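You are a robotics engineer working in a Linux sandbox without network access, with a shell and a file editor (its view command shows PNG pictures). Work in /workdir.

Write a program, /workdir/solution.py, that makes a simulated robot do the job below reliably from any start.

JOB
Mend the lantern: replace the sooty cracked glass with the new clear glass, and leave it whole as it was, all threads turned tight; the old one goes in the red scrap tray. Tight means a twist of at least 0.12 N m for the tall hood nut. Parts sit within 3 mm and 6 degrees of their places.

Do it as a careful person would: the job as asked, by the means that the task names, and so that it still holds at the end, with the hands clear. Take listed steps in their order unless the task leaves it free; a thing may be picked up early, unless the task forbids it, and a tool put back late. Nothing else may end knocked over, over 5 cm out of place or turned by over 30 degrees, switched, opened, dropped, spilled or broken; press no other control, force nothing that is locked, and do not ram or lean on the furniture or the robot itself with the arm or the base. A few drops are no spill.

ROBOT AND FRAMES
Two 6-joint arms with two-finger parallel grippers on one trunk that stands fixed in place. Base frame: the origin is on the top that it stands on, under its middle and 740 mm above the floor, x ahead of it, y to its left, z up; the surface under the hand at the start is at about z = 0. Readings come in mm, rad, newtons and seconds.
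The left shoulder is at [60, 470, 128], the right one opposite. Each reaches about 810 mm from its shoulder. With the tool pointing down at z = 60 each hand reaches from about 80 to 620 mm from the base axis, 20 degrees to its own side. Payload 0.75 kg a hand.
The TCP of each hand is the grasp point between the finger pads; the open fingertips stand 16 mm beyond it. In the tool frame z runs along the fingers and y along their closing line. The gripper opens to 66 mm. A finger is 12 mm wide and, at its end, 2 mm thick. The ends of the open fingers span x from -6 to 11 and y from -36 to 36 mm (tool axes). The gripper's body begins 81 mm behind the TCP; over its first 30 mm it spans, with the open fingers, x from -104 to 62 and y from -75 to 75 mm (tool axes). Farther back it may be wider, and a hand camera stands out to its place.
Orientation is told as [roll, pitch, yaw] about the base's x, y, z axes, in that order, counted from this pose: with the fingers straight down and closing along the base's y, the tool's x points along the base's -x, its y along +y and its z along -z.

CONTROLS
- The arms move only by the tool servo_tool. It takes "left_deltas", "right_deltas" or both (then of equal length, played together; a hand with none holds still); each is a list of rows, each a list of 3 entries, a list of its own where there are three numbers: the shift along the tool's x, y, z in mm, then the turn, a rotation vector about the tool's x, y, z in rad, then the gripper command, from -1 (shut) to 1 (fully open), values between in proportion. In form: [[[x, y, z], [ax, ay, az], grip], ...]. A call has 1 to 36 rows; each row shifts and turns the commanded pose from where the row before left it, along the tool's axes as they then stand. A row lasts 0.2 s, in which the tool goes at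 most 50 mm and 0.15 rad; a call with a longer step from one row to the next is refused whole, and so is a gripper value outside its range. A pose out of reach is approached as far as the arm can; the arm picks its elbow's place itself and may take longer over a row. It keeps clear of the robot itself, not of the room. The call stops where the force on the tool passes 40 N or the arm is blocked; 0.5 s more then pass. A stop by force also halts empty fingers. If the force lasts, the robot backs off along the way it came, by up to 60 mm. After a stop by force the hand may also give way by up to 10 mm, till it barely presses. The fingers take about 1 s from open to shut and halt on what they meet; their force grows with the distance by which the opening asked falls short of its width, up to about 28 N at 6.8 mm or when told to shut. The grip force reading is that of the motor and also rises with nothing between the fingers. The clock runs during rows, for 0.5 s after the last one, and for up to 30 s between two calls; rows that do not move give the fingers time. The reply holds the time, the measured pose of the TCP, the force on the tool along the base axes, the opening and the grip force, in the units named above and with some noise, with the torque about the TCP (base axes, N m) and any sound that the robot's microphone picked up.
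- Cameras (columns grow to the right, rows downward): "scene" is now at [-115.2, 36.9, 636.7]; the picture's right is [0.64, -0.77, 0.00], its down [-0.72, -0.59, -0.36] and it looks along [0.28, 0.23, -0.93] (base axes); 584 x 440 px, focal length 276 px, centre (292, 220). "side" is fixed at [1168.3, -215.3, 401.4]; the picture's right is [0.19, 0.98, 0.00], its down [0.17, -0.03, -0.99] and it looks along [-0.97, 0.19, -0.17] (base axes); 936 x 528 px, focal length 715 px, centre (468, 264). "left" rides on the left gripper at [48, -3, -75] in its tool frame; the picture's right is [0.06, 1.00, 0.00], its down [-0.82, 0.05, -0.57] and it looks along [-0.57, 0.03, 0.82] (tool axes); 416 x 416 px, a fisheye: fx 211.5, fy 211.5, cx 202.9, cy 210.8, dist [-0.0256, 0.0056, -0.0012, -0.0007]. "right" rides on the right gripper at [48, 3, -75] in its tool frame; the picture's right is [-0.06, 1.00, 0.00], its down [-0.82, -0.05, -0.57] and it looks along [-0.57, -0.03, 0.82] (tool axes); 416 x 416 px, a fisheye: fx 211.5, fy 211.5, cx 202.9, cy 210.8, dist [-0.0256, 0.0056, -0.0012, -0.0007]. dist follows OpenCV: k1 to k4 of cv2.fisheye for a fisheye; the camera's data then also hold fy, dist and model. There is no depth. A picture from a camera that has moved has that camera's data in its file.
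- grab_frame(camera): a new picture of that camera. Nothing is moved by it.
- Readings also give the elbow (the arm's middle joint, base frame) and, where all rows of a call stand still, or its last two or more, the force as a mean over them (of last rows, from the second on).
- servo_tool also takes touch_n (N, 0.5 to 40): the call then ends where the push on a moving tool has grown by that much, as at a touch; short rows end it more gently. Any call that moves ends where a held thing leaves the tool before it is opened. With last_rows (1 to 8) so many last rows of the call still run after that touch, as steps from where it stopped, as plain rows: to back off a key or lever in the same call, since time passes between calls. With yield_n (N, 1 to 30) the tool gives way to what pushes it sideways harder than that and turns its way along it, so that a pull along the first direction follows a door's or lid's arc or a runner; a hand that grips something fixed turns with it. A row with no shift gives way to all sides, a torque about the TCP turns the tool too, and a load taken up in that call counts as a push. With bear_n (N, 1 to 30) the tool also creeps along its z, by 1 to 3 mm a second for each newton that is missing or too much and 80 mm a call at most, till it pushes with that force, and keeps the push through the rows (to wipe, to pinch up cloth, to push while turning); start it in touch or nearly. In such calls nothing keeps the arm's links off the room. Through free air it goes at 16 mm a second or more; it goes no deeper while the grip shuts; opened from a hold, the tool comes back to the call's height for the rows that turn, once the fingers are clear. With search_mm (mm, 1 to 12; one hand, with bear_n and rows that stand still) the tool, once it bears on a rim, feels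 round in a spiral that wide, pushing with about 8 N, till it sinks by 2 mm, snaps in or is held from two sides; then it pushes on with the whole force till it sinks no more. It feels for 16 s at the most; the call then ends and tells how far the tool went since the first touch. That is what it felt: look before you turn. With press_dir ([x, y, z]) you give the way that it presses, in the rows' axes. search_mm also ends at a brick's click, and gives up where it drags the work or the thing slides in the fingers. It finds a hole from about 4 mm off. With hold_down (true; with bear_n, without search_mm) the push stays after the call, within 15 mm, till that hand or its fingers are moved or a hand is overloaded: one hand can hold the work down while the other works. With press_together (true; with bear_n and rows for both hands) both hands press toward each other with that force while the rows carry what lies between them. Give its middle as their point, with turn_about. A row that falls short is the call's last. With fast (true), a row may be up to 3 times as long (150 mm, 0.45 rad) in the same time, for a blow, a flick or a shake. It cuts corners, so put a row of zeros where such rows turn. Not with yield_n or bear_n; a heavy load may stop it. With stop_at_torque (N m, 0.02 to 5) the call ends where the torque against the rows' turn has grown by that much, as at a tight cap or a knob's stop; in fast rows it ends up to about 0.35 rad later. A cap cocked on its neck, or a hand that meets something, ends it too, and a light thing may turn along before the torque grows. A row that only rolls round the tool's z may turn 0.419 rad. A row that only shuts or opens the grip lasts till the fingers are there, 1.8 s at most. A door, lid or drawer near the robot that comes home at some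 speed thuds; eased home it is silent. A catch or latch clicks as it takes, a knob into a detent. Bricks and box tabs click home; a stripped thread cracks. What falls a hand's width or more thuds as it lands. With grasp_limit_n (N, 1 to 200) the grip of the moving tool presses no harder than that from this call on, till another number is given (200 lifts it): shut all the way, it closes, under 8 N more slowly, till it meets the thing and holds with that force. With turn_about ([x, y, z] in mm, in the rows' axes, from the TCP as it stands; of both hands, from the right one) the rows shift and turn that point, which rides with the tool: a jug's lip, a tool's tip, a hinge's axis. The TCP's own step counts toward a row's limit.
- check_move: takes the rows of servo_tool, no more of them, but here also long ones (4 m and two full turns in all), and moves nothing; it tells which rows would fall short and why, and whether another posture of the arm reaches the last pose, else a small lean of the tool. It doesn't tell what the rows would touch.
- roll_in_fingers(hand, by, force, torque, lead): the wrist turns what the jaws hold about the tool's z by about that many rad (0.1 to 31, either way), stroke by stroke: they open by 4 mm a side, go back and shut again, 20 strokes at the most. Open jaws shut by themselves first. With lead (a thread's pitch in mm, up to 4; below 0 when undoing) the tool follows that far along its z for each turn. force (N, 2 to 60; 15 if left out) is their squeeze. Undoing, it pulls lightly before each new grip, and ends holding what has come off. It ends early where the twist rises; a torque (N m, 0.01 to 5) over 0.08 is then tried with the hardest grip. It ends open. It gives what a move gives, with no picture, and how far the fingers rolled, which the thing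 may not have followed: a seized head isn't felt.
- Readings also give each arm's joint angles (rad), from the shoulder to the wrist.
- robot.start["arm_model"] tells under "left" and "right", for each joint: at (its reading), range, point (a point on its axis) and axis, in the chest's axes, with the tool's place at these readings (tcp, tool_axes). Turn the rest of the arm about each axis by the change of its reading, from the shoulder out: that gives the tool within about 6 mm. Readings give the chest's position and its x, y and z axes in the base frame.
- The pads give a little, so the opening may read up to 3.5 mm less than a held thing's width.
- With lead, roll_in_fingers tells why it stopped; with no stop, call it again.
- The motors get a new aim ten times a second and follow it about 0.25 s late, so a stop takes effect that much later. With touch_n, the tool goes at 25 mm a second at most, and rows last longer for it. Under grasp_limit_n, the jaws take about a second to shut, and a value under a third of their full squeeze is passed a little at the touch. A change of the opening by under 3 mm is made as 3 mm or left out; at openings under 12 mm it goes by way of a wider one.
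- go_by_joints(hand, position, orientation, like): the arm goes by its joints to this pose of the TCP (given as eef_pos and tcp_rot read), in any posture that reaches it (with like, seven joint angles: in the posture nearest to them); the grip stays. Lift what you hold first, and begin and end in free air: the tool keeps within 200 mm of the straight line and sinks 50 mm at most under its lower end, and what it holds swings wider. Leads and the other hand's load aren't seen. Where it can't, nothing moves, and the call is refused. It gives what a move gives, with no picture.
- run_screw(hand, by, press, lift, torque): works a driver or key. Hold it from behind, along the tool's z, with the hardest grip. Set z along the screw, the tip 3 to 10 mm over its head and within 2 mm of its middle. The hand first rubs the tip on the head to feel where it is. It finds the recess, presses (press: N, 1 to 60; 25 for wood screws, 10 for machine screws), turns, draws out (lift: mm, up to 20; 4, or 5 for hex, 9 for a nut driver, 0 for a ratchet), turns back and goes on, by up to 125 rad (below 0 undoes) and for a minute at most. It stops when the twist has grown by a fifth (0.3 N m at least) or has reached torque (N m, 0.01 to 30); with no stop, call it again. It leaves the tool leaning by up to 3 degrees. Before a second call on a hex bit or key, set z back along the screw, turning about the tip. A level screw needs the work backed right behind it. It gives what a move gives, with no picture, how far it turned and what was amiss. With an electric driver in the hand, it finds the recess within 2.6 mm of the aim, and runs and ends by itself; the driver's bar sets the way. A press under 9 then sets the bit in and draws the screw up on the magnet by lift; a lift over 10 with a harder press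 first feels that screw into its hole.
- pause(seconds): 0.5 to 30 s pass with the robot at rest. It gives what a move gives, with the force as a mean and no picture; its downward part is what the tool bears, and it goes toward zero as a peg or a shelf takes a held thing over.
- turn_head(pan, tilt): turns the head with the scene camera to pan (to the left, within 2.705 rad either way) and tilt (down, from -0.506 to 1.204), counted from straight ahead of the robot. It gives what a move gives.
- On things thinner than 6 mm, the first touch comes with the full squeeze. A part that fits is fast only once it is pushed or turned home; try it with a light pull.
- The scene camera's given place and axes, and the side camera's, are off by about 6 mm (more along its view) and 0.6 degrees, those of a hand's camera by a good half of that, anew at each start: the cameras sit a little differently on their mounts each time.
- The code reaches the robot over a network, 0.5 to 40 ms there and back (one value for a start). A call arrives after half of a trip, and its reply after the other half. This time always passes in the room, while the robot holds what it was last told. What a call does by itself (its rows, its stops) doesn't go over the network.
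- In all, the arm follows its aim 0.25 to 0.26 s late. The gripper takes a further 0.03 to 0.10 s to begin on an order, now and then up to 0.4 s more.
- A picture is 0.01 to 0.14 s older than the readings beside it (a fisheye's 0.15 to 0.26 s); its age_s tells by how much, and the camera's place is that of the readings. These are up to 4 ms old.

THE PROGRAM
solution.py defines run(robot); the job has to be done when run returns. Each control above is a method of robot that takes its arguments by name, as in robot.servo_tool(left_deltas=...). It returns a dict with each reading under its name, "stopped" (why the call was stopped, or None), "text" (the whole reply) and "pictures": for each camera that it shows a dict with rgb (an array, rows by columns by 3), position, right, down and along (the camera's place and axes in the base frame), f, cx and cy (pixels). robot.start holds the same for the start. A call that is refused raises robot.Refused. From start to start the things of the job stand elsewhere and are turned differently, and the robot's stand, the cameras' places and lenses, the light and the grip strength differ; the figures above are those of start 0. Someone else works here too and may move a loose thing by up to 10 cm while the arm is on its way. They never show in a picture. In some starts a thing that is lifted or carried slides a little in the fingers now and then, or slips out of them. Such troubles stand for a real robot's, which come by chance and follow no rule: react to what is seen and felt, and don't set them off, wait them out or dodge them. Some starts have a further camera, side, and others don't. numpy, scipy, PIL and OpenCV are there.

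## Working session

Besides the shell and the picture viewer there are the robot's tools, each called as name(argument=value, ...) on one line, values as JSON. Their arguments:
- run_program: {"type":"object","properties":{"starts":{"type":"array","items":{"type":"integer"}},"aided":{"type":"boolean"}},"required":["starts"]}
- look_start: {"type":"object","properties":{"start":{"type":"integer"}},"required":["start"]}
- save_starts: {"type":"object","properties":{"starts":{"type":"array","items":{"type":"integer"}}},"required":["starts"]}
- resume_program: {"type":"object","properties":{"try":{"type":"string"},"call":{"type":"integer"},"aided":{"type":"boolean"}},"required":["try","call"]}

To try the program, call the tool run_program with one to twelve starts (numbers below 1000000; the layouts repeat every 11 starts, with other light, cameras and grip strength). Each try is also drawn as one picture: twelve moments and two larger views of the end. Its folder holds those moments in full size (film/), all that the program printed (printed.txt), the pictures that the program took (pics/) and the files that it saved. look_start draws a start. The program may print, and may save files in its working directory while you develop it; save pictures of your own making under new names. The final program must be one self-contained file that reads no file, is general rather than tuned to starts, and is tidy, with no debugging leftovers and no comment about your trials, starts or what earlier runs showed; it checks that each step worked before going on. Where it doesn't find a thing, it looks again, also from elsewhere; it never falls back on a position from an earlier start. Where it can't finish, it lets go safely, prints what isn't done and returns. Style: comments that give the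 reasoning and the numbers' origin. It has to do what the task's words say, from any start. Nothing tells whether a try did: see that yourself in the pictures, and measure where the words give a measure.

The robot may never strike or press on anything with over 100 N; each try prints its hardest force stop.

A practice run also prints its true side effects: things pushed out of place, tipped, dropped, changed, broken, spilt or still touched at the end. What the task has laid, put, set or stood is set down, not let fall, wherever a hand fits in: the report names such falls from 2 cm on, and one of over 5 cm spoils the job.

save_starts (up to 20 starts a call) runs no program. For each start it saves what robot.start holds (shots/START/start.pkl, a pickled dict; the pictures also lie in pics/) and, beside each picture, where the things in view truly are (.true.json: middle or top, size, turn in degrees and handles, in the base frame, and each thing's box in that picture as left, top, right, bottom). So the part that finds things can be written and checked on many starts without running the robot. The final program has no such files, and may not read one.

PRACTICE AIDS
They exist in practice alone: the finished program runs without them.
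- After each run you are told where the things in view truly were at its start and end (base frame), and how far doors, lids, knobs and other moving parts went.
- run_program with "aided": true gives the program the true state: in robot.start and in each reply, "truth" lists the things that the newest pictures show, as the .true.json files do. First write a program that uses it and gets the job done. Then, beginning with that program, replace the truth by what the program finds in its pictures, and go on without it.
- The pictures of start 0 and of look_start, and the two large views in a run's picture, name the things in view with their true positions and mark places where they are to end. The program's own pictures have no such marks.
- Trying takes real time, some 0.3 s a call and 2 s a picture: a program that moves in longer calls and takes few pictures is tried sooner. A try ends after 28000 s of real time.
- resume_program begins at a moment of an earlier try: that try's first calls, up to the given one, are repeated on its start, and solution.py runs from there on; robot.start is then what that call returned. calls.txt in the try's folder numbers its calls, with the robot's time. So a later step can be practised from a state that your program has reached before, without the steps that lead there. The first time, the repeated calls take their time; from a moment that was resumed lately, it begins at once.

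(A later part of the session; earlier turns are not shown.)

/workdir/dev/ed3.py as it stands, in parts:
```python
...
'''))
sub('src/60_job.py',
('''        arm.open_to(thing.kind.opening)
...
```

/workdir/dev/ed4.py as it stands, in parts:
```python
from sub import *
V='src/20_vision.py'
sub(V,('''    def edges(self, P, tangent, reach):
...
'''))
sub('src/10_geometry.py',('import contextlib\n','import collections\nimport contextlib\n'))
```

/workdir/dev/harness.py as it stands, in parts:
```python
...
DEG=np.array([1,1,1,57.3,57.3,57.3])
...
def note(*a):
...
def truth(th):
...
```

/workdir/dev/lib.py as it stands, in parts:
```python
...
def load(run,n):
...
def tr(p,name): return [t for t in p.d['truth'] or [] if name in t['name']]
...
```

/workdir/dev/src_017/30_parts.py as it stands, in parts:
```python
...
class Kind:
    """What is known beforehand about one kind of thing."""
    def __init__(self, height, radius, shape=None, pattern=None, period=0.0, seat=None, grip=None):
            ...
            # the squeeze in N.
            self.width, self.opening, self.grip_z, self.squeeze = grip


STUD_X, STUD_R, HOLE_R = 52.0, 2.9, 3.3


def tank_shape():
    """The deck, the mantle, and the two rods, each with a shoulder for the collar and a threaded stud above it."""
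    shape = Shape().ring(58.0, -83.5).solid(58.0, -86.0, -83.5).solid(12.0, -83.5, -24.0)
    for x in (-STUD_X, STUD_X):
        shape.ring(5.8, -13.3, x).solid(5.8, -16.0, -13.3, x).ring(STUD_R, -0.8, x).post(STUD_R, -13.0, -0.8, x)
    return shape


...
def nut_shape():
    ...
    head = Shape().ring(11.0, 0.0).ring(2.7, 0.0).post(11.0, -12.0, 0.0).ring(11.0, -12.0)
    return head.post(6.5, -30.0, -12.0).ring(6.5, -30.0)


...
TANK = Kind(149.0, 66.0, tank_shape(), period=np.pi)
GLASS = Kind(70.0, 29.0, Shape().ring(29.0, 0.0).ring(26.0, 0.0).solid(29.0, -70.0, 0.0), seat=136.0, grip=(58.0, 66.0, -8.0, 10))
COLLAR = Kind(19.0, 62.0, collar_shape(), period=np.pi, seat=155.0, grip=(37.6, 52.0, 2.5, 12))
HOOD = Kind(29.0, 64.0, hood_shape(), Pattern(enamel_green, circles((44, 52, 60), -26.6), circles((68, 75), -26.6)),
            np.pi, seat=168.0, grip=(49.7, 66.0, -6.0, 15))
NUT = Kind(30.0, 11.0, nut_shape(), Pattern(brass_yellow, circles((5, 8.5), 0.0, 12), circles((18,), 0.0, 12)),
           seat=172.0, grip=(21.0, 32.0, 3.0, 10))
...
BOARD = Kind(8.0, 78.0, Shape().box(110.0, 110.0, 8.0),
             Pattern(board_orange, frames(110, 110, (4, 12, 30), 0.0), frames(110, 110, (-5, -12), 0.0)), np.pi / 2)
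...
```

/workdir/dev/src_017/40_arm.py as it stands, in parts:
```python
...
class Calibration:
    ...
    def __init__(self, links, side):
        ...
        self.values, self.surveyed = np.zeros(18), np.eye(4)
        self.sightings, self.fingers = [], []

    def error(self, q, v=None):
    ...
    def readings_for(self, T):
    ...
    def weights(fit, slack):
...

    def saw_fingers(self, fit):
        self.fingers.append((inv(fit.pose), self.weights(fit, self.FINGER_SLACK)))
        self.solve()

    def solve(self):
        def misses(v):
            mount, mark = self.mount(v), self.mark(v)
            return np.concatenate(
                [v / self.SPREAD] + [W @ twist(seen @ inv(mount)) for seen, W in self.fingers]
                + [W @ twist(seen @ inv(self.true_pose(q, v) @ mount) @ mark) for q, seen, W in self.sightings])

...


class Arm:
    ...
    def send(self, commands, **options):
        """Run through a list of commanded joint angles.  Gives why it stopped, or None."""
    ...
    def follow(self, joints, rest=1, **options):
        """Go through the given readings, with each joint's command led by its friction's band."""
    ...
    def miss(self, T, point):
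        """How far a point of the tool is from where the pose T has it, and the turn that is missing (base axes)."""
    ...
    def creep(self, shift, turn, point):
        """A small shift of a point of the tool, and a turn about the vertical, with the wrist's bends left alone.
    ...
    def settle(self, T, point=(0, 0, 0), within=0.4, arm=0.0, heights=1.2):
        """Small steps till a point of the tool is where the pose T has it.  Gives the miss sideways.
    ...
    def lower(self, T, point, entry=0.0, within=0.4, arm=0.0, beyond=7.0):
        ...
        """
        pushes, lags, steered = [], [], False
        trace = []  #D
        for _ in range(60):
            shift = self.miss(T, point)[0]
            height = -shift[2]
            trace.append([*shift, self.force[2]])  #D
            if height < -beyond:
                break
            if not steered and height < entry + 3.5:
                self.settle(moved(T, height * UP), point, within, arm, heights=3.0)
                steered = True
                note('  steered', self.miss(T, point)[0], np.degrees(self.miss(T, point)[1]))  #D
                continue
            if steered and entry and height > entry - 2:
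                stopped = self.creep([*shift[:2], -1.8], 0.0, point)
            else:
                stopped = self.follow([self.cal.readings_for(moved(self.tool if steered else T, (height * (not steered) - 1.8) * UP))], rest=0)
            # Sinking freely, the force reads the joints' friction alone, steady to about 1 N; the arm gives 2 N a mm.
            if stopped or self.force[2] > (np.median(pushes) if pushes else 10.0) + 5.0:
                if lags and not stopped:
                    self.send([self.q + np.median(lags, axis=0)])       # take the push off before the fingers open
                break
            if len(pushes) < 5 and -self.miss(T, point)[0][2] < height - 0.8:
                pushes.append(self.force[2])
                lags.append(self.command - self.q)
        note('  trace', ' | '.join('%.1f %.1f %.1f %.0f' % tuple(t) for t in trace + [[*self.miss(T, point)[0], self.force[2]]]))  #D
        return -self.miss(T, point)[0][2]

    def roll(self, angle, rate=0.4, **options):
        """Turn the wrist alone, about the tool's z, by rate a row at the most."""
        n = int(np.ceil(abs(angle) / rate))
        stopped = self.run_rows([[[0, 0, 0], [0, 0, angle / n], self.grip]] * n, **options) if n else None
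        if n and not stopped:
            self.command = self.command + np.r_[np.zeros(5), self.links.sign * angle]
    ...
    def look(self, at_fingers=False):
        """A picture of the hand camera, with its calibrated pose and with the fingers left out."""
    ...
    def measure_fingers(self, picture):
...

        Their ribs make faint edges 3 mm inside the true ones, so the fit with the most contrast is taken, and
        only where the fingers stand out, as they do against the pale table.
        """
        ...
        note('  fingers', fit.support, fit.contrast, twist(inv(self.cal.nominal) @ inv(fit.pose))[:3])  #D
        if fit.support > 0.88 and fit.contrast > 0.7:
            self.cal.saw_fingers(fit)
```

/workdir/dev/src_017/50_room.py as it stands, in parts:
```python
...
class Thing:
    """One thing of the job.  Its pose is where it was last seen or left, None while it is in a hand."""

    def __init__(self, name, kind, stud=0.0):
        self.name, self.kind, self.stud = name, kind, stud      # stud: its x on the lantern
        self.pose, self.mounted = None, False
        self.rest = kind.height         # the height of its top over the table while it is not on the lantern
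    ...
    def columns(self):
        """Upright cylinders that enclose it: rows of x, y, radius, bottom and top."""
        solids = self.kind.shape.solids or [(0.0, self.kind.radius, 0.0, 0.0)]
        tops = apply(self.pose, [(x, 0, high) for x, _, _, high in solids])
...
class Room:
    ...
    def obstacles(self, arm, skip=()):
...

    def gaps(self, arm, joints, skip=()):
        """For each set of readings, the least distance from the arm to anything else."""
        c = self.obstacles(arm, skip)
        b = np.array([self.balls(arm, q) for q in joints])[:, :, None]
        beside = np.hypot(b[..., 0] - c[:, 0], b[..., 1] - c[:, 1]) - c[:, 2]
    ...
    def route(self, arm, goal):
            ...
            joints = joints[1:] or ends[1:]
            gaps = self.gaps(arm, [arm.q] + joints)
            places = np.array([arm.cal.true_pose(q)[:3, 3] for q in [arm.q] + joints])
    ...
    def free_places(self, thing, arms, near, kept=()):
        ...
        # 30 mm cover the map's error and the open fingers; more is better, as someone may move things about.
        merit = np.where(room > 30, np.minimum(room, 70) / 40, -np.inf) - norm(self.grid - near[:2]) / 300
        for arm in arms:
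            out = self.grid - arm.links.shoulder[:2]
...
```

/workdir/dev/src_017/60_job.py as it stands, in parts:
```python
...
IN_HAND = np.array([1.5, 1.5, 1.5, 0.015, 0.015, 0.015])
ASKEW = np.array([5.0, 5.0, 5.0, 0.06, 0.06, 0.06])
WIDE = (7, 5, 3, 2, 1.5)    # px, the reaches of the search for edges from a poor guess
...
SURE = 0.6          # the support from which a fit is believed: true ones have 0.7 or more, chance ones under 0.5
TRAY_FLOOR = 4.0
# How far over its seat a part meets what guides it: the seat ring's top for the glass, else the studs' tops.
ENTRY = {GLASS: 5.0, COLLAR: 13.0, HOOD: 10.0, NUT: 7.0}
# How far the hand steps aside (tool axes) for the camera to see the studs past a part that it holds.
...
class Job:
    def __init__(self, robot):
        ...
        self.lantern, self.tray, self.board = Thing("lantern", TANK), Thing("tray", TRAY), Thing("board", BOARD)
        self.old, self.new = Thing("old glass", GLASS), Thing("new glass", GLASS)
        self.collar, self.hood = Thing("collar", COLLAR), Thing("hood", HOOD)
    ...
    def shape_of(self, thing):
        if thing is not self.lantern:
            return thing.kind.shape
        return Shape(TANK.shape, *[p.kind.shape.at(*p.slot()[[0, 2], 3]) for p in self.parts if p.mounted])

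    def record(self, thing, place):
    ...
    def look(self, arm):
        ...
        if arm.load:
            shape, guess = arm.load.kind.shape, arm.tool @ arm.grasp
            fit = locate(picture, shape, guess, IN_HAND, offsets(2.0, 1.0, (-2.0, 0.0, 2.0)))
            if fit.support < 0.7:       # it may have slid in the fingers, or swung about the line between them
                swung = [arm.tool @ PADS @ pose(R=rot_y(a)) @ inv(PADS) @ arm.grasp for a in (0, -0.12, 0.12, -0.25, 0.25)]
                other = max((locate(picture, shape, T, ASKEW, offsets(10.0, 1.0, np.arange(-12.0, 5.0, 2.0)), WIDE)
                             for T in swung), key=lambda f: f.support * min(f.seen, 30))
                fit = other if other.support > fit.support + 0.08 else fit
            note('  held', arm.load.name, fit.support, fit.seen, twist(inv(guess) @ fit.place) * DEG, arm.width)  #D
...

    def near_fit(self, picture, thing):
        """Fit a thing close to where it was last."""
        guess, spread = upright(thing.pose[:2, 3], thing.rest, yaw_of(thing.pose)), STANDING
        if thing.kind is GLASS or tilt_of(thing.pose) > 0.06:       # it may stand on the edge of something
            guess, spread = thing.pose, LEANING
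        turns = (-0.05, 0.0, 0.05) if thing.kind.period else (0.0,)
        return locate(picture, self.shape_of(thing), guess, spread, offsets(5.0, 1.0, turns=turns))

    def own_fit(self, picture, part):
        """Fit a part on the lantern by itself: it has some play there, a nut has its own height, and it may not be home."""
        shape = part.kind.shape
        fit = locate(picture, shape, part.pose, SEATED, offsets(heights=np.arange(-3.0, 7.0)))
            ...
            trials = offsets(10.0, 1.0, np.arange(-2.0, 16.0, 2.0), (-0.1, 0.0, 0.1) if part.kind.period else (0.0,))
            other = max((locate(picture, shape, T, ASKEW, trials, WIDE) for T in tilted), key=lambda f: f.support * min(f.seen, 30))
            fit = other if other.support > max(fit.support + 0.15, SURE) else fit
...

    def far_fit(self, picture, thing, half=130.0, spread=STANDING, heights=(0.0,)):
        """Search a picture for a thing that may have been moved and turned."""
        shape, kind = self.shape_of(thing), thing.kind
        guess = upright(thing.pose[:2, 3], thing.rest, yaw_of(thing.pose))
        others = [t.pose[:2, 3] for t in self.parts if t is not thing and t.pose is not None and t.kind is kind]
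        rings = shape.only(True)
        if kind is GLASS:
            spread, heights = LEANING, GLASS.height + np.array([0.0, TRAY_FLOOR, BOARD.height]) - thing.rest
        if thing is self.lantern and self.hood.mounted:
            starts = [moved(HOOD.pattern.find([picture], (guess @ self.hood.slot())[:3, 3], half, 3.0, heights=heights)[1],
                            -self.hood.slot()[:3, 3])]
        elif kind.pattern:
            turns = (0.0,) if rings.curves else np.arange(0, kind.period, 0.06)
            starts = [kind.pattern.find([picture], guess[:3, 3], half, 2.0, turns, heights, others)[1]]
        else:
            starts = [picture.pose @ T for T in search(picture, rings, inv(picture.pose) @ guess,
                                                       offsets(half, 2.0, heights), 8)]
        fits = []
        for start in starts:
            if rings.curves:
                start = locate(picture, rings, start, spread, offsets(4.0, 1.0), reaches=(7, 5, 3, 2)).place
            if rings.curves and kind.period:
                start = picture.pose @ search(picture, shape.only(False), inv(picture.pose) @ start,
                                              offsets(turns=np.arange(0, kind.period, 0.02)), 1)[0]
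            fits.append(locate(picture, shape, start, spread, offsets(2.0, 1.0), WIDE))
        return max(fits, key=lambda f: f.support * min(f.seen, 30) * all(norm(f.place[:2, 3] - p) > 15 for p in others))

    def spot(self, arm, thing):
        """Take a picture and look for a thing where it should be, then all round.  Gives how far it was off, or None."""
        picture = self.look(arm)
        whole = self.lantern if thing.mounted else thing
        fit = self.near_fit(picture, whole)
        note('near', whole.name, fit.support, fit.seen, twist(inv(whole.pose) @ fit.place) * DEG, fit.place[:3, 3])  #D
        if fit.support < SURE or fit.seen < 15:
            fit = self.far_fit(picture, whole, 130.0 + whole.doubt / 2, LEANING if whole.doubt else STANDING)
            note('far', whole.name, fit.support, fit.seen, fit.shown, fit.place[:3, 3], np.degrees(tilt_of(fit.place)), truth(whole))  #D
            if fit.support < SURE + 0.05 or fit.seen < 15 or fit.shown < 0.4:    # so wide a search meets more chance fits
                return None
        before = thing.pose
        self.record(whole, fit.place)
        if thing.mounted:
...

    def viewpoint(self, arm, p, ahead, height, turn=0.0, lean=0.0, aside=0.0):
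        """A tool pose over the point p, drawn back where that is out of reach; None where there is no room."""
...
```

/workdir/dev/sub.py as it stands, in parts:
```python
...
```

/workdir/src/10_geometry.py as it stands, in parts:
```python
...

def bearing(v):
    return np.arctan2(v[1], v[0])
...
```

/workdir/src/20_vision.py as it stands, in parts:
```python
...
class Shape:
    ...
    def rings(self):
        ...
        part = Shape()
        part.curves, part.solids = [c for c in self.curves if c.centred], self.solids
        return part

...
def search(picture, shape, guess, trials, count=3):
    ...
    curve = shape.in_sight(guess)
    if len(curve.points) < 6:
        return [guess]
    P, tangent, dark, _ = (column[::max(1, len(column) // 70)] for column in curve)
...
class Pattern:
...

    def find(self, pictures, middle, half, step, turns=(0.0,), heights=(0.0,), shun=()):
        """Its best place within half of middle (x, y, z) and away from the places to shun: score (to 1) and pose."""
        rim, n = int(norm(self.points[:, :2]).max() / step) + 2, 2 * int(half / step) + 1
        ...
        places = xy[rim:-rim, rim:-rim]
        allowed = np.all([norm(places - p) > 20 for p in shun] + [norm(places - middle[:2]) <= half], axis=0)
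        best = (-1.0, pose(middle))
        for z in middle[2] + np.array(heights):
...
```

View /workdir/dev/m.png

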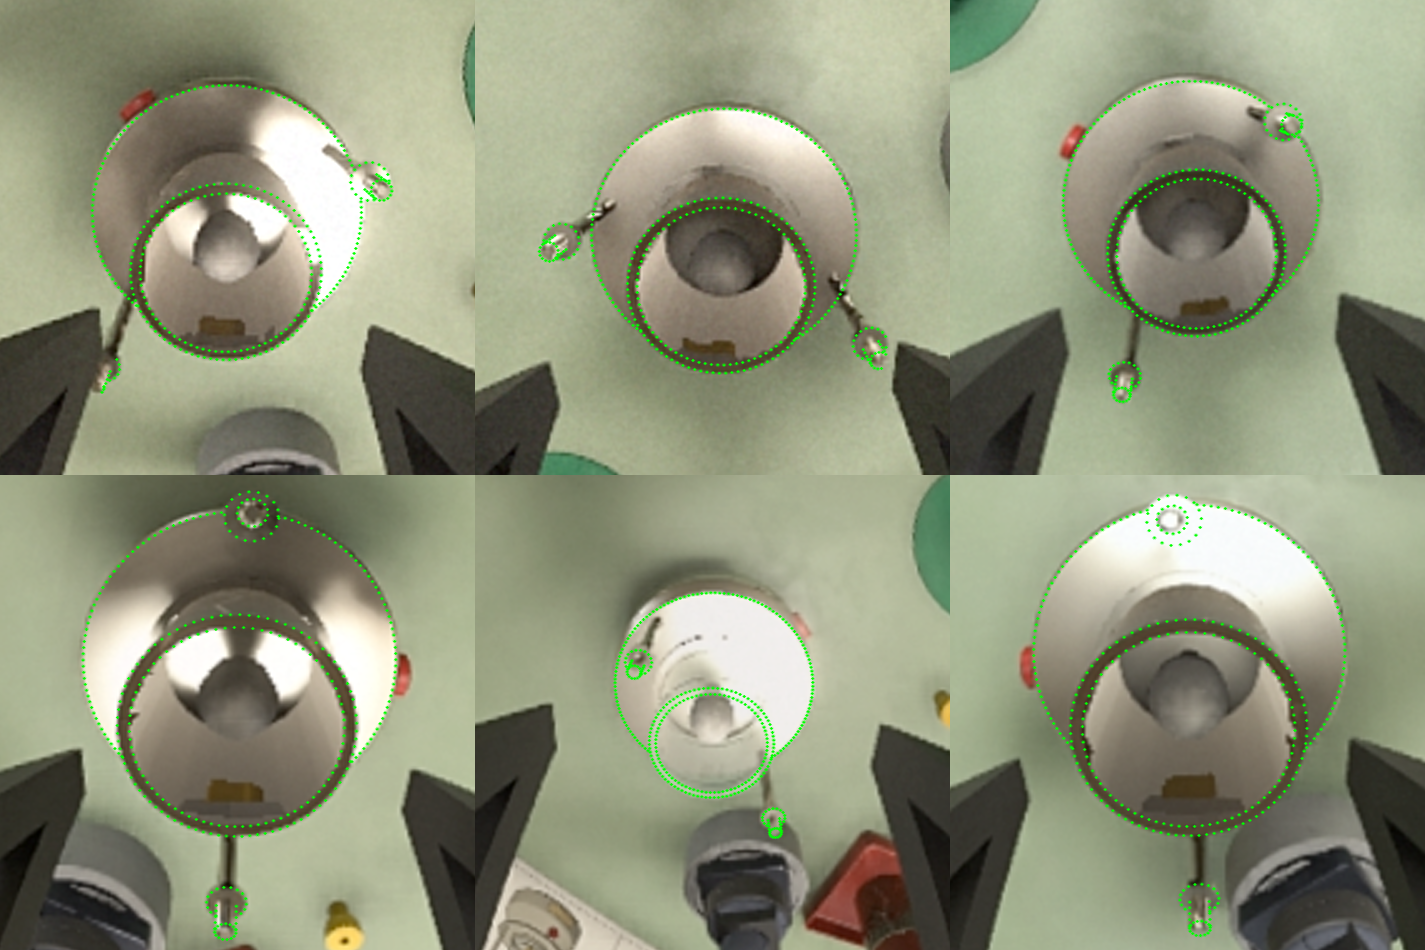

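```bash
cd /workdir/dev; cat > ed5.py <<'E'
from sub import *
G,V,P,A,R,J=['src/'+n+'.py' for n in ('10_geometry','20_vision','30_parts','40_arm','50_room','60_job')]
sub(G,('''def bearing(v):''','''def stands(T):
    """Whether a thing is the right way up, if perhaps leaning."""
    return T[2, 2] > 0.85


def bearing(v):'''))
sub(V,('''heights=(0.0,), shun=()):
        """Its best place within half of middle (x, y, z) and away from the places to shun: score (to 1) and pose."""''',
'''heights=(0.0,)):
        """Its best place within half of middle (x, y, z): the score, up to 1, and the pose."""'''),
('''        allowed = np.all([norm(places - p) > 20 for p in shun] + [norm(places - middle[:2]) <= half], axis=0)
''','''        allowed = norm(places - middle[:2]) <= half
'''))
sub(P,('''        shape.ring(5.8, -13.3, x).solid(5.8, -16.0, -13.3, x).ring(STUD_R, -0.8, x).post(STUD_R, -13.0, -0.8, x)
    return shape
''','''        shape.post(2.6, -80.0, -16.0, x).ring(5.8, -13.3, x).solid(5.8, -16.0, -13.3, x)
        shape.post(STUD_R, -13.0, -0.8, x).ring(STUD_R, -0.8, x)
    return shape


def glass_shape():
    """A tube's rim."""
    return Shape().ring(29.0, 0.0).ring(26.0, 0.0).solid(29.0, -70.0, 0.0)


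def clear_glass_shape():
    """The clear glass's rim is faint.  Inside, its foot and the dark seams of its two rim bands tell how it leans."""
    shape = glass_shape().ring(26.0, -70.0, bore=26.0)
    return shape.ring(29.0, -12.0, dark=True, bore=26.0).ring(29.0, -58.0, dark=True, bore=26.0)
'''),
('''.ring(6.5, -30.0)
''','''.ring(6.5, -30.0).ring(2.7, -30.0)
'''),
('''GLASS = Kind(70.0, 29.0, Shape().ring(29.0, 0.0).ring(26.0, 0.0).solid(29.0, -70.0, 0.0), seat''','''GLASS = Kind(70.0, 29.0, glass_shape(), seat'''),
('''            self.width, self.opening, self.grip_z, self.squeeze = grip
''','''            self.width, self.opening, self.grip_z, self.squeeze = grip

    def span(self, T):
        """The heights of its lowest and of its highest point at the pose T."""
        slant = np.sqrt(max(1 - T[2, 2] ** 2, 0))
        z = [apply(T, (x, 0, end))[2] + s * r * slant for x, r, *ends in self.shape.solids for end in ends for s in (-1, 1)]
        return min(z), max(z)
'''))
sub(R,('''    def __init__(self, name, kind, stud=0.0):
        self.name, self.kind, self.stud = name, kind, stud      # stud: its x on the lantern
''','''    def __init__(self, name, kind, stud=0.0, shape=None):
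        self.name, self.kind, self.stud = name, kind, stud      # stud: its x on the lantern
        self.shape = shape or kind.shape                        # how it looks when it is not on the lantern
'''),
('''        solids = self.kind.shape.solids or''','''        if not stands(self.pose):
            x, y, _ = apply(self.pose, (0, 0, -self.kind.height / 2))
            return [(x, y, np.hypot(self.kind.radius, self.kind.height / 2) + self.doubt, 0.0, self.kind.span(self.pose)[1])]
        solids = self.kind.shape.solids or'''),
('''    def gaps(self, arm, joints, skip=()):
        """For each set of readings, the least distance from the arm to anything else."""
        c = self.obstacles(arm, skip)
''','''    def gaps(self, arm, joints, skip=(), table=False):
        """For each set of readings, the least distance from the arm to anything else; the table counts if asked for."""
        c = np.vstack([self.obstacles(arm, skip)] + [(0, 0, 2000, -100, 0)] * table)
'''),
('gaps = self.gaps(arm, [arm.q] + joints)','gaps = self.gaps(arm, [arm.q] + joints, table=True)'),
('''        merit = np.where(room > 30, np.minimum(room, 70) / 40, -np.inf) - norm(self.grid - near[:2]) / 300
''','''        merit = np.where(room > 30, np.minimum(room, 70) / 50 + np.minimum(room, 120) / 150, -np.inf)
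        merit -= norm(self.grid - near[:2]) / 300
'''))
sub(A,('''        self.sightings, self.fingers = [], []
''','''        self.sightings, self.fingers = [], None
'''),
('''    def saw_fingers(self, fit):
        self.fingers.append((inv(fit.pose), self.weights(fit, self.FINGER_SLACK)))
        self.solve()
''','''    def saw_fingers(self, fit):
        self.fingers = fit
        self.solve()
'''),
('''    def solve(self):
        def misses(v):''','''    def solve(self):
        fingers = [(inv(fit.pose), self.weights(fit, self.FINGER_SLACK)) for fit in [self.fingers] if fit]

        def misses(v):'''),
('for seen, W in self.fingers]','for seen, W in fingers]'),
('''        if fit.support > 0.88 and fit.contrast > 0.7:
''','''        if fit.support > 0.88 and fit.contrast > (self.cal.fingers.contrast if self.cal.fingers else 0.7):
'''),
('''so the fit with the most contrast is taken, and
        only where the fingers stand out, as they do against the pale table.''','''so the fit with the most contrast of all
        pictures is kept; the fingers stand out best against the pale table.'''))
cut(A,'''        pushes, lags, steered = [], [], False''','''    def roll(self''','''        pushes, lags, steered = [], [], False
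        trace = []  #D
        for _ in range(60):
            shift = self.miss(T, point)[0]
            height = -shift[2]
            if height < -beyond:
                break
            if not steered and height < entry + 3.5:
                self.settle(moved(T, height * UP), point, within, arm, heights=3.0)
                steered = True
                note('  steered', self.miss(T, point)[0], np.degrees(self.miss(T, point)[1]))  #D
                continue
            if steered and entry and height > entry - 2:
                stopped = self.creep([*shift[:2], -1.8], 0.0, point)
            else:
                above = self.tool if steered else moved(T, height * UP)
                stopped = self.follow([self.cal.readings_for(moved(above, -1.8 * UP))], rest=0)
            trace.append([*self.miss(T, point)[0], self.force[2]])  #D
            if stopped:
                break
            # While it sinks, the force reads the joints' friction alone.  Once it bears, the force grows by 2 N a mm.
            # Where there should be nothing to bear on, it takes more than friction's changes to be believed.
            if height + self.miss(T, point)[0][2] > 0.9:
                pushes.append(self.force[2])
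                lags.append(self.command - self.q)
            elif self.force[2] > max(pushes[-6:], default=10.0) + (4.0 if steered else 10.0):
                if lags:
                    self.send([self.q + np.median(lags[-5:], axis=0)])      # take the push off before the fingers open
                break
        note('  trace', ' | '.join('%.1f %.1f %.1f %.0f' % tuple(t) for t in trace))  #D
        return -self.miss(T, point)[0][2]

''')
sub(J,('''Thing("new glass", GLASS)''','''Thing("new glass", GLASS, shape=clear_glass_shape())'''),
('''            return thing.kind.shape
''','''            return thing.shape
'''),
('''            shape, guess = arm.load.kind.shape, arm.tool @ arm.grasp
''','''            shape, guess = arm.load.shape, arm.tool @ arm.grasp
'''),
('''                other = max((locate(picture, shape, T, ASKEW, offsets(10.0, 1.0, np.arange(-12.0, 5.0, 2.0)), WIDE)
                             for T in swung), key=lambda f: f.support * min(f.seen, 30))
''','''                trials = offsets(10.0, 1.0, np.arange(-12.0, 5.0, 2.0))
                other = best_of(locate(picture, shape, T, ASKEW, trials, WIDE) for T in swung)
'''),
('''other = max((locate(picture, shape, T, ASKEW, trials, WIDE) for T in tilted), key=lambda f: f.support * min(f.seen, 30))''',
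'''other = best_of(locate(picture, shape, T, ASKEW, trials, WIDE) for T in tilted)'''),
('''ASKEW = np.array''','''LYING = np.array([1.0, 3.0, 3.0, 0.15, 0.01, 0.05])        # its x points down
ASKEW = np.array'''))
cut(J,'    def near_fit(','    def own_fit(','''    def near_fit(self, picture, thing):
        """Fit a thing close to where it was last; the two arms' ideas of a place differ by up to 12 mm."""
        guess, spread = upright(thing.pose[:2, 3], thing.rest, yaw_of(thing.pose)), STANDING
        if not stands(thing.pose):
            guess, spread = thing.pose, LYING if tilt_of(thing.pose) > 0.8 else STANDING
        elif thing.kind is GLASS or tilt_of(thing.pose) > 0.06:     # it may stand on the edge of something
            guess, spread = thing.pose, LEANING
        turns = (-0.05, 0.0, 0.05) if thing.kind.period else (0.0,)
        return locate(picture, self.shape_of(thing), guess, spread, offsets(13.0, 1.0, turns=turns))

''')
cut(J,'    def far_fit(','    def viewpoint(','''    def far_fit(self, picture, thing, half=130.0, spread=STANDING, heights=(0.0,)):
        """Search a picture for a thing that may have been moved and turned: by its colour, or else by its rings."""
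        shape, kind = self.shape_of(thing), thing.kind
        guess, rings = upright(thing.pose[:2, 3], thing.rest, yaw_of(thing.pose)), shape.rings()
        for twin in self.parts:
            if twin.kind is kind and twin is not thing and twin.pose is not None:
                picture.cover_shape(kind.shape, inv(picture.pose) @ twin.pose)
        if kind is NUT:
            return self.fallen_fit(picture, thing, 2 * half)
        if kind is GLASS:
            spread, heights = LEANING, GLASS.height + np.array([0.0, BOARD.height]) - thing.rest
        if thing is self.lantern and self.hood.mounted:
            slot = self.hood.slot()[:3, 3]
            starts = [moved(HOOD.pattern.find([picture], guess[:3, 3] + slot, half, 3.0, heights=heights)[1], -slot)]
        elif kind.pattern:
            turns = (0.0,) if rings.curves else np.arange(0, kind.period, 0.06)
            starts = [kind.pattern.find([picture], guess[:3, 3], half, 2.0, turns, heights)[1]]
        else:
            found = search(picture, rings, inv(picture.pose) @ guess, offsets(half, 2.0, heights), 8)
            starts = [picture.pose @ T for T in found]
        trials = offsets(2.0)
        if rings.curves:        # they give its place; the rest then tells how a glass leans, or how the others are turned
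            fits = sorted((locate(picture, rings, T, spread, offsets(4.0), WIDE) for T in starts), key=lambda f: -f.merit)
            if kind is GLASS:
                ways, trials = [[*tilt, 0] for tilt in disc(0.17, 0.17)], offsets(1.0, heights=(-3.0, 0.0, 3.0), tilts=0.12)
                starts = [pose(fit.place[:3, 3], rot_exp(way)) for fit in fits[:3] for way in ways]
            else:
                trials = offsets(2.0, turns=np.arange(-0.1, 0.11, 0.025))
                starts = [fit.place @ pose(R=rot_z(turn)) for fit in fits[:2] for turn in np.arange(0, kind.period, 0.2)]
        return best_of(locate(picture, shape, T, spread, trials) for T in starts)

    def fallen_fit(self, picture, nut, half):
        """Search for a nut on the table and on the hood's brim: standing, on its head, or on its side."""
        attitudes = [(np.eye(3), STANDING), (rot_y(np.pi), STANDING)] + [(rot_z(a) @ rot_y(np.pi / 2), LYING) for a in TURNS]
        floors = [((*nut.pose[:2, 3], 0.0), half)] + [((*self.lantern.pose[:2, 3], BRIM), HOOD.radius)] * self.hood.mounted
        fits = []
        for floor, within in floors:
            middle = NUT.pattern.find([picture], floor + 18 * UP, within, 2.0)[1][:3, 3]
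            for R, spread in attitudes:
                guess = pose(middle, R) @ pose(12 * UP)
                guess = moved(guess, (floor[2] - NUT.span(guess)[0]) * UP)
                fits.append(locate(picture, NUT.shape, guess, spread, offsets(10.0, 1.0, (-3.0, 0.0, 4.0))))
        return best_of(fits)

    def spot(self, arm, thing, half=130.0):
        """Take a picture and look for a thing where it should be, then all round.  Gives how far it was off, or None."""
        picture = self.look(arm)
        whole = self.lantern if thing.mounted else thing
        fit = self.near_fit(picture, whole)
        note('near', whole.name, fit.support, fit.keyed, fit.seen, twist(inv(whole.pose) @ fit.place) * DEG, fit.place[:3, 3])  #D
        if whole.doubt > 10 or not self.sure(fit, whole):
            fit = self.far_fit(picture, whole, half, LEANING if whole.doubt else STANDING)
            note('far', whole.name, fit.support, fit.keyed, fit.seen, fit.shown, fit.place[:3, 3], fit.place[:3, 2], truth(whole))  #D
            if not self.sure(fit, whole, 0.05) or fit.shown < 0.4:      # so wide a search meets more chance fits
                return None
            if whole.kind is NUT:
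                whole.rest = fit.place[2, 3]
        before = thing.pose
        self.record(whole, fit.place)
        if thing.mounted:
            own = self.own_fit(picture, thing)
            note('  own', thing.name, own.support, own.seen, twist(inv(self.place_at(thing, whole)) @ own.place) * DEG)  #D
            if own.support > 0.5:
                rise = (inv(self.place_at(thing, whole)) @ own.place)[2, 3]
                thing.pose, thing.rise = own.place, rise * (thing.kind is NUT or rise > 2.5)
            elif thing.doubt:
                return None
        thing.doubt = 0.0
        return norm(thing.pose[:2, 3] - before[:2, 3])

    @staticmethod
    def sure(fit, thing, more=0.0):
        """Whether to believe a fit.  Its rings alone fit a thing however it is turned, so the other edges must agree."""
        return fit.seen >= 15 and fit.support > SURE + more and (fit.keyed > 0.4 + more or not thing.kind.period)

''')
sub(J,('TRAY_FLOOR = 4.0\n','TRAY_FLOOR = 4.0\nBRIM = 142.0        # the height of the hood\'s brim on the lantern\n'))
E
python3 ed5.py; cat > g7.py <<'E'
from t17 import *
import time
S=pickle.load(open('glass.pkl','rb'))
j=job('017_33',7)
keep=[s for i,s in enumerate(S) if i%3==0 or s[2] or s[0] in('017_33',)][:60]
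for r,n,tilt,dist,top in keep:
    p=load(r,n);t=tr(p,'new clear')[0];b=(tr(p,'board') or [t])[0]
    for th in j.room.things: th.pose,th.mounted,th.rise,th.rest=p.d['things'][th.name]
    j.new.pose=upright(b['centre'] if top>72 else t['centre'],78);j.new.rest=78
    t0=time.time();f=j.far_fit(p,j.new,175);c=apply(f.place,(0,0,-35))
    print(r,n,dist,'tilt %d/%.1f'%(tilt,np.degrees(tilt_of(f.place))),'sup %.2f %d %.2f'%(f.support,f.seen,f.shown),(c-t['centre']).round(1),'%.1fs'%(time.time()-t0),flush=True)
E
timeout 570 python3 g7.py
```

```text
014_3 71 223 tilt 0/0.6 sup 0.73 266 1.00 [ 3.4  6.7 -0.8] 8.1s
014_4 75 231 tilt 0/1.8 sup 0.89 199 1.00 [-1.8 -7.4  3.8] 8.6s
014_4 78 191 tilt 0/0.6 sup 0.86 202 0.78 [-0.8 -6.   0.9] 8.2s
014_4 81 190 tilt 0/2.4 sup 0.82 273 1.00 [-19.2 -12.8  -7.2] 9.4s
014_4 84 170 tilt 0/1.7 sup 0.81 284 1.00 [-2.3 -3.9  0.6] 6.5s
014_4 87 218 tilt 0/0.6 sup 0.91 223 0.86 [-7.7 -6.5  0.4] 6.8s
014_4 90 234 tilt 0/0.7 sup 0.86 264 1.00 [-6.2 -3.7  1.3] 7.8s
014_4 93 164 tilt 0/0.1 sup 0.81 298 1.00 [-9.6 -4.5  1. ] 8.5s
014_4 96 197 tilt 0/7.9 sup 0.67 200 1.00 [-13.   -7.9 -11.8] 8.8s
017_33 53 239 tilt 0/5.2 sup 0.57 256 1.00 [ 0.6  1.4 -6.1] 8.9s
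017_33 54 146 tilt 0/0.2 sup 0.75 283 1.00 [ 3.3 -0.6 -0.1] 5.6s
017_33 55 184 tilt 0/0.3 sup 0.73 276 1.00 [ 3.5 -0.7 -0.8] 7.8s
017_33 56 145 tilt 0/0.1 sup 0.74 281 1.00 [ 3.5 -0.4 -0.1] 9.2s
017_33 57 186 tilt 0/0.2 sup 0.76 276 1.00 [ 3.6 -0.6 -0.5] 8.3s
017_33 58 145 tilt 0/0.1 sup 0.77 279 0.99 [ 3.4 -0.5 -0. ] 8.1s
017_33 59 185 tilt 0/0.2 sup 0.71 276 1.00 [ 3.1 -0.7 -0.7] 8.4s
017_33 60 146 tilt 0/0.2 sup 0.76 287 1.00 [ 3.6 -0.6 -0.1] 5.5s
017_33 61 187 tilt 0/0.5 sup 0.74 274 1.00 [ 3.2 -0.9 -0.8] 7.0s
017_33 62 146 tilt 0/0.2 sup 0.76 285 1.00 [ 3.5 -0.4 -0.1] 8.6s
017_34 59 230 tilt 0/0.3 sup 0.86 258 1.00 [-2.  -3.9 -0.1] 8.6s
017_37 55 221 tilt 0/2.1 sup 0.87 199 1.00 [-8.3 -4.7  3.7] 8.5s
017_37 58 169 tilt 0/0.7 sup 0.85 211 0.81 [-11.5  -4.    0.9] 6.2s
017_37 61 184 tilt 0/2.2 sup 0.86 275 1.00 [-21.2  -8.7  -6.5] 5.7s
017_37 64 154 tilt 0/1.6 sup 0.82 297 1.00 [-10.7  -0.5   0.7] 8.1s
017_37 67 216 tilt 0/0.3 sup 0.87 248 0.95 [-7.6 -0.9 -0.5] 8.1s
017_37 70 215 tilt 0/0.8 sup 0.90 267 1.00 [-10.3  -1.8   0.6] 7.5s
017_37 73 157 tilt 0/0.4 sup 0.84 323 1.00 [-13.4   0.1   1.8] 8.3s
017_37 76 189 tilt 0/0.5 sup 0.70 233 1.00 [-12.8  -5.1   0.1] 5.6s
017_38 54 230 tilt 0/2.7 sup 0.82 199 1.00 [-7.5 -9.7  3.8] 6.4s
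017_38 57 163 tilt 0/1.7 sup 0.86 288 1.00 [ -5.9 -10.4   1.8] 8.8s
017_38 60 191 tilt 0/0.5 sup 0.89 274 1.00 [-4.4 -9.  -1.5] 8.8s
017_38 63 170 tilt 0/1.8 sup 0.83 227 0.85 [-3.4 -7.7  2. ] 8.5s
017_38 66 243 tilt 0/0.6 sup 0.90 234 1.00 [-7.2 -5.9  0.2] 7.9s
017_38 69 238 tilt 0/1.5 sup 0.91 255 1.00 [-2.9 -8.   1.1] 5.4s
017_38 72 149 tilt 0/1.9 sup 0.83 293 1.00 [-2.  -7.1  1.9] 7.5s
017_39 88 148 tilt 0/0.4 sup 0.77 279 1.00 [2.4 0.7 0.7] 8.5s
017_40 56 238 tilt 14/13.8 sup 0.81 261 1.00 [-2.7 -3.8 -1.3] 8.5s
017_40 57 133 tilt 14/13.4 sup 1.00 167 1.00 [-172.5 -153.2    9.8] 7.8s
017_40 58 189 tilt 14/13.9 sup 0.75 308 1.00 [-2.9 -4.1  0.1] 5.6s
017_40 59 146 tilt 14/14.3 sup 0.75 281 0.96 [-3.1 -4.1  0.5] 4.8s
017_40 60 201 tilt 18/17.7 sup 0.74 309 0.99 [-2.9 -4.3 -0.1] 7.4s
017_40 61 145 tilt 18/18.4 sup 0.83 289 0.99 [-2.9 -3.5  0.7] 8.7s
017_43 52 217 tilt 9/8.0 sup 0.56 256 1.00 [  5.8 -20.1  -4.7] 8.5s
017_43 53 204 tilt 9/9.4 sup 0.95 191 0.80 [-10.8  -3.9   2.1] 8.2s
017_43 55 200 tilt 9/11.9 sup 0.36 211 1.00 [  -3.4 -107.9   19.1] 7.2s
017_43 57 225 tilt 9/9.0 sup 0.88 210 0.83 [-8.  -2.5 -0.5] 4.9s
017_43 60 227 tilt 9/9.2 sup 0.69 259 1.00 [-6.9 -4.3 -1.3] 6.3s
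017_43 61 206 tilt 9/9.4 sup 0.98 182 0.76 [-8.3 -1.5  0.3] 7.4s
017_43 63 199 tilt 9/4.9 sup 0.37 199 1.00 [   5.  -115.1    6. ] 8.2s
017_43 65 224 tilt 9/8.3 sup 0.87 204 0.81 [-6.  -0.2  0.8] 7.8s
017_43 68 227 tilt 9/6.6 sup 0.58 262 1.00 [-7.6 -3.9 -4.5] 6.7s
017_43 69 204 tilt 9/9.6 sup 0.91 187 0.78 [-8.  -1.8  0.7] 5.9s
017_43 71 198 tilt 9/2.0 sup 0.34 199 1.00 [   0.5 -114.5    8.6] 8.3s
017_43 73 226 tilt 9/8.6 sup 0.89 210 0.83 [-7.4 -1.   1.1] 8.5s
017_43 77 138 tilt 9/8.9 sup 0.84 293 0.99 [-6.7 -0.1  0.5] 8.8s
```

```bash
cd /workdir/dev; cat > ed6.py <<'E'
from sub import *
J='src/60_job.py'
cut(J,'''        else:
            found = search(picture, rings''','''    def fallen_fit(''','''        else:
            trials = offsets(half, 2.0, heights)
            to_eye = picture.pose[:3, 3] - (guess @ trials)[:, :3, 3]
            steep = to_eye[:, 2] > 0.7 * norm(to_eye[:, :2])        # seen flat, a ring would fit any straight edge
            starts = [picture.pose @ T for T in search(picture, rings, inv(picture.pose) @ guess, trials[steep], 6)]
        trials = offsets(2.0)
        if kind is GLASS:
            trials = offsets(2.0, 1.0, (-4.0, 0.0, 4.0), tilts=0.09)
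            starts = [pose(T[:3, 3], rot_exp([*tilt, 0])) for T in starts for tilt in disc(0.17, 0.17)]
        elif rings.curves:      # they give its place; the other edges then tell how it is turned
            fits = sorted((locate(picture, rings, T, spread, offsets(4.0), WIDE) for T in starts), key=lambda f: -f.merit)
            trials = offsets(2.0, turns=np.arange(-0.1, 0.11, 0.025))
            starts = [fit.place @ pose(R=rot_z(turn)) for fit in fits[:2] for turn in np.arange(0, kind.period, 0.2)]
        return best_of(locate(picture, shape, T, spread, trials) for T in starts)

''')
sub('src/20_vision.py',('''    if len(curve.points) < 6:
        return [guess]''','''    if len(curve.points) < 6 or not len(trials):
        return [guess]'''),('''        part.curves, part.solids = [c for c in self.curves if c.centred], self.solids
''','''        part.curves, part.solids = [c for c in self.curves if c.centred], self.solids
'''))
E
python3 ed6.py; sed -i "s/^keep=.*/keep=[s for s in S if (s[0],s[1]) in [('014_4',96),('014_3',71),('017_33',53),('017_33',59),('017_37',76),('017_40',56),('017_40',57),('017_40',60),('017_43',52),('017_43',55),('017_43',60),('017_43',68),('017_43',63),('017_39',87)]]/" g7.py; timeout 570 python3 g7.py
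```

```text
014_3 71 223 tilt 0/0.5 sup 0.74 266 1.00 [ 3.4  6.7 -0.9] 12.5s
014_4 96 197 tilt 0/0.6 sup 0.67 219 1.00 [-12.8  -8.   -0.3] 11.2s
017_33 53 239 tilt 0/0.5 sup 0.69 259 1.00 [ 3.  -1.2 -1.7] 9.7s
017_33 59 185 tilt 0/0.2 sup 0.70 275 1.00 [ 3.1 -0.7 -0.9] 11.6s
017_37 76 189 tilt 0/0.5 sup 0.75 233 1.00 [-12.5  -5.    0.5] 11.1s
017_39 87 234 tilt 0/0.5 sup 0.80 318 1.00 [ 1.9 -0.5  2. ] 12.8s
017_40 56 238 tilt 14/13.8 sup 0.80 262 1.00 [-2.7 -3.9 -1.2] 7.8s
017_40 57 133 tilt 14/14.2 sup 0.73 275 0.97 [-2.7 -4.1  0.6] 8.4s
017_40 60 201 tilt 18/17.9 sup 0.88 332 0.99 [-2.7 -4.   0.3] 11.4s
017_43 52 217 tilt 9/7.8 sup 0.72 257 1.00 [  8.3 -20.    2.3] 10.5s
017_43 55 200 tilt 9/30.1 sup 0.67 54 0.27 [-204.7 -114.9   -4. ] 9.0s
017_43 60 227 tilt 9/9.2 sup 0.68 261 1.00 [-6.9 -4.3 -1.3] 8.6s
017_43 63 199 tilt 9/40.7 sup 0.69 45 0.23 [-214.7 -115.5    0.3] 11.2s
017_43 68 227 tilt 9/9.1 sup 0.72 261 1.00 [-7.1 -3.4 -1.1] 12.6s
```

```bash
cd /workdir/dev; cat > g8.py <<'E'
from t17 import *
import time
j=job('017_33',7)
for r,ns,k in (('017_33',range(99,107),1),('017_39',range(116,121),0),('017_42',range(34,41),1),('017_42',[21],0),('017_33',[20],0)):
  for n in ns:
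    p=load(r,n)
    for th in j.room.things: th.pose,th.mounted,th.rise,th.rest=p.d['things'][th.name]
    nut=j.nuts[k]
    t0=time.time();f=j.far_fit(p,nut);c=apply(f.place,(0,0,-15))
    t=min(tr(p,'nut') or [dict(centre=[0,0,0],tilt=-1)],key=lambda t:norm(c-t['centre']))
    print(r,n,'tilt %d/%.1f'%(t['tilt'],np.degrees(np.arccos(f.place[2,2]))),'sup %.2f %d %.2f'%(f.support,f.seen,f.shown),(c-t['centre']).round(1),f.place[:3,2],'dist %.0f'%norm(f.pose[:3,3]),'%.1fs'%(time.time()-t0),flush=True)
E
timeout 570 python3 g8.py
```

```text
017_33 99 tilt 90/89.9 sup 0.71 99 1.00 [ 2.9 -1.6 -0.6] [-0.65  0.76  0.  ] dist 188 4.4s
017_33 100 tilt 90/89.8 sup 0.85 98 1.00 [ 2.7 -0.2  2.5] [-0.65  0.76  0.  ] dist 252 5.6s
017_33 101 tilt 90/89.3 sup 0.83 103 1.00 [ 2.8 -1.6 -0.7] [-0.65  0.76  0.01] dist 244 3.1s
017_33 102 tilt 90/89.5 sup 0.89 101 1.00 [ 3.1 -1.9 -1.7] [-0.64  0.77  0.01] dist 243 3.3s
017_33 103 tilt 90/89.0 sup 0.83 102 1.00 [ 2.9 -1.7  1. ] [-0.65  0.76  0.02] dist 243 4.1s
017_33 104 tilt 90/89.9 sup 0.39 74 0.73 [24.4 55.8  0.9] [ 0.97 -0.23  0.  ] dist 242 4.3s
017_33 105 tilt 0/90.0 sup 0.80 44 0.43 [-10.2 -18.   -7.7] [ 0.98 -0.22 -0.  ] dist 177 4.8s
017_33 106 tilt 90/89.7 sup 0.84 101 1.00 [ 2.3 -1.7  0.3] [-0.65  0.76  0.01] dist 173 4.3s
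017_39 116 tilt 180/179.8 sup 0.81 101 1.00 [ 0.7 -2.2 -6.1] [-0.  0. -1.] dist 214 4.3s
017_39 117 tilt 180/179.8 sup 0.82 102 1.00 [ 0.6 -2.  -4.5] [-0. -0. -1.] dist 284 4.2s
017_39 118 tilt 180/179.7 sup 0.79 101 1.00 [ 1.4 -3.9 -4.3] [-0. -0. -1.] dist 251 4.2s
017_39 119 tilt 180/179.5 sup 0.73 101 1.00 [ 2.8 -3.3  0.7] [-0.01 -0.   -1.  ] dist 246 4.2s
017_39 120 tilt 180/179.7 sup 0.80 84 1.00 [ 2.3 -4.   1.6] [-0. -0. -1.] dist 232 3.2s
017_42 34 tilt 0/90.1 sup 0.74 42 0.41 [  27.6 -228.3 -149.2] [-0.99 -0.15 -0.  ] dist 402 2.9s
017_42 35 tilt 0/0.1 sup 0.88 43 0.45 [-5.9  0.5 -0.2] [0. 0. 1.] dist 137 4.8s
017_42 36 tilt 0/89.5 sup 0.39 51 0.50 [ 31.1 -81.8  -0.2] [-1.   -0.03  0.01] dist 155 4.7s
017_42 37 tilt 0/0.0 sup 1.00 49 1.00 [-6.3  2.2  1.7] [-0. -0.  1.] dist 119 4.6s
017_42 38 tilt 0/0.3 sup 0.84 75 1.00 [-6.4  1.9  0.6] [ 0.01 -0.    1.  ] dist 125 4.8s
017_42 39 tilt 0/89.8 sup 0.83 24 0.25 [-11.2   8.5   0.4] [0.92 0.4  0.  ] dist 282 3.4s
017_42 40 tilt 0/88.3 sup 0.74 53 0.52 [  6.8 -17.4   0.3] [-0.89 -0.45  0.03] dist 197 4.6s
017_42 21 tilt 0/89.9 sup 0.39 69 0.68 [-48.6 -27.6   0. ] [-0.97  0.24  0.  ] dist 206 3.7s
017_33 20 tilt 0/0.2 sup 0.93 76 1.00 [ 2.1 -1.8 -2.1] [0. 0. 1.] dist 172 3.9s
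```

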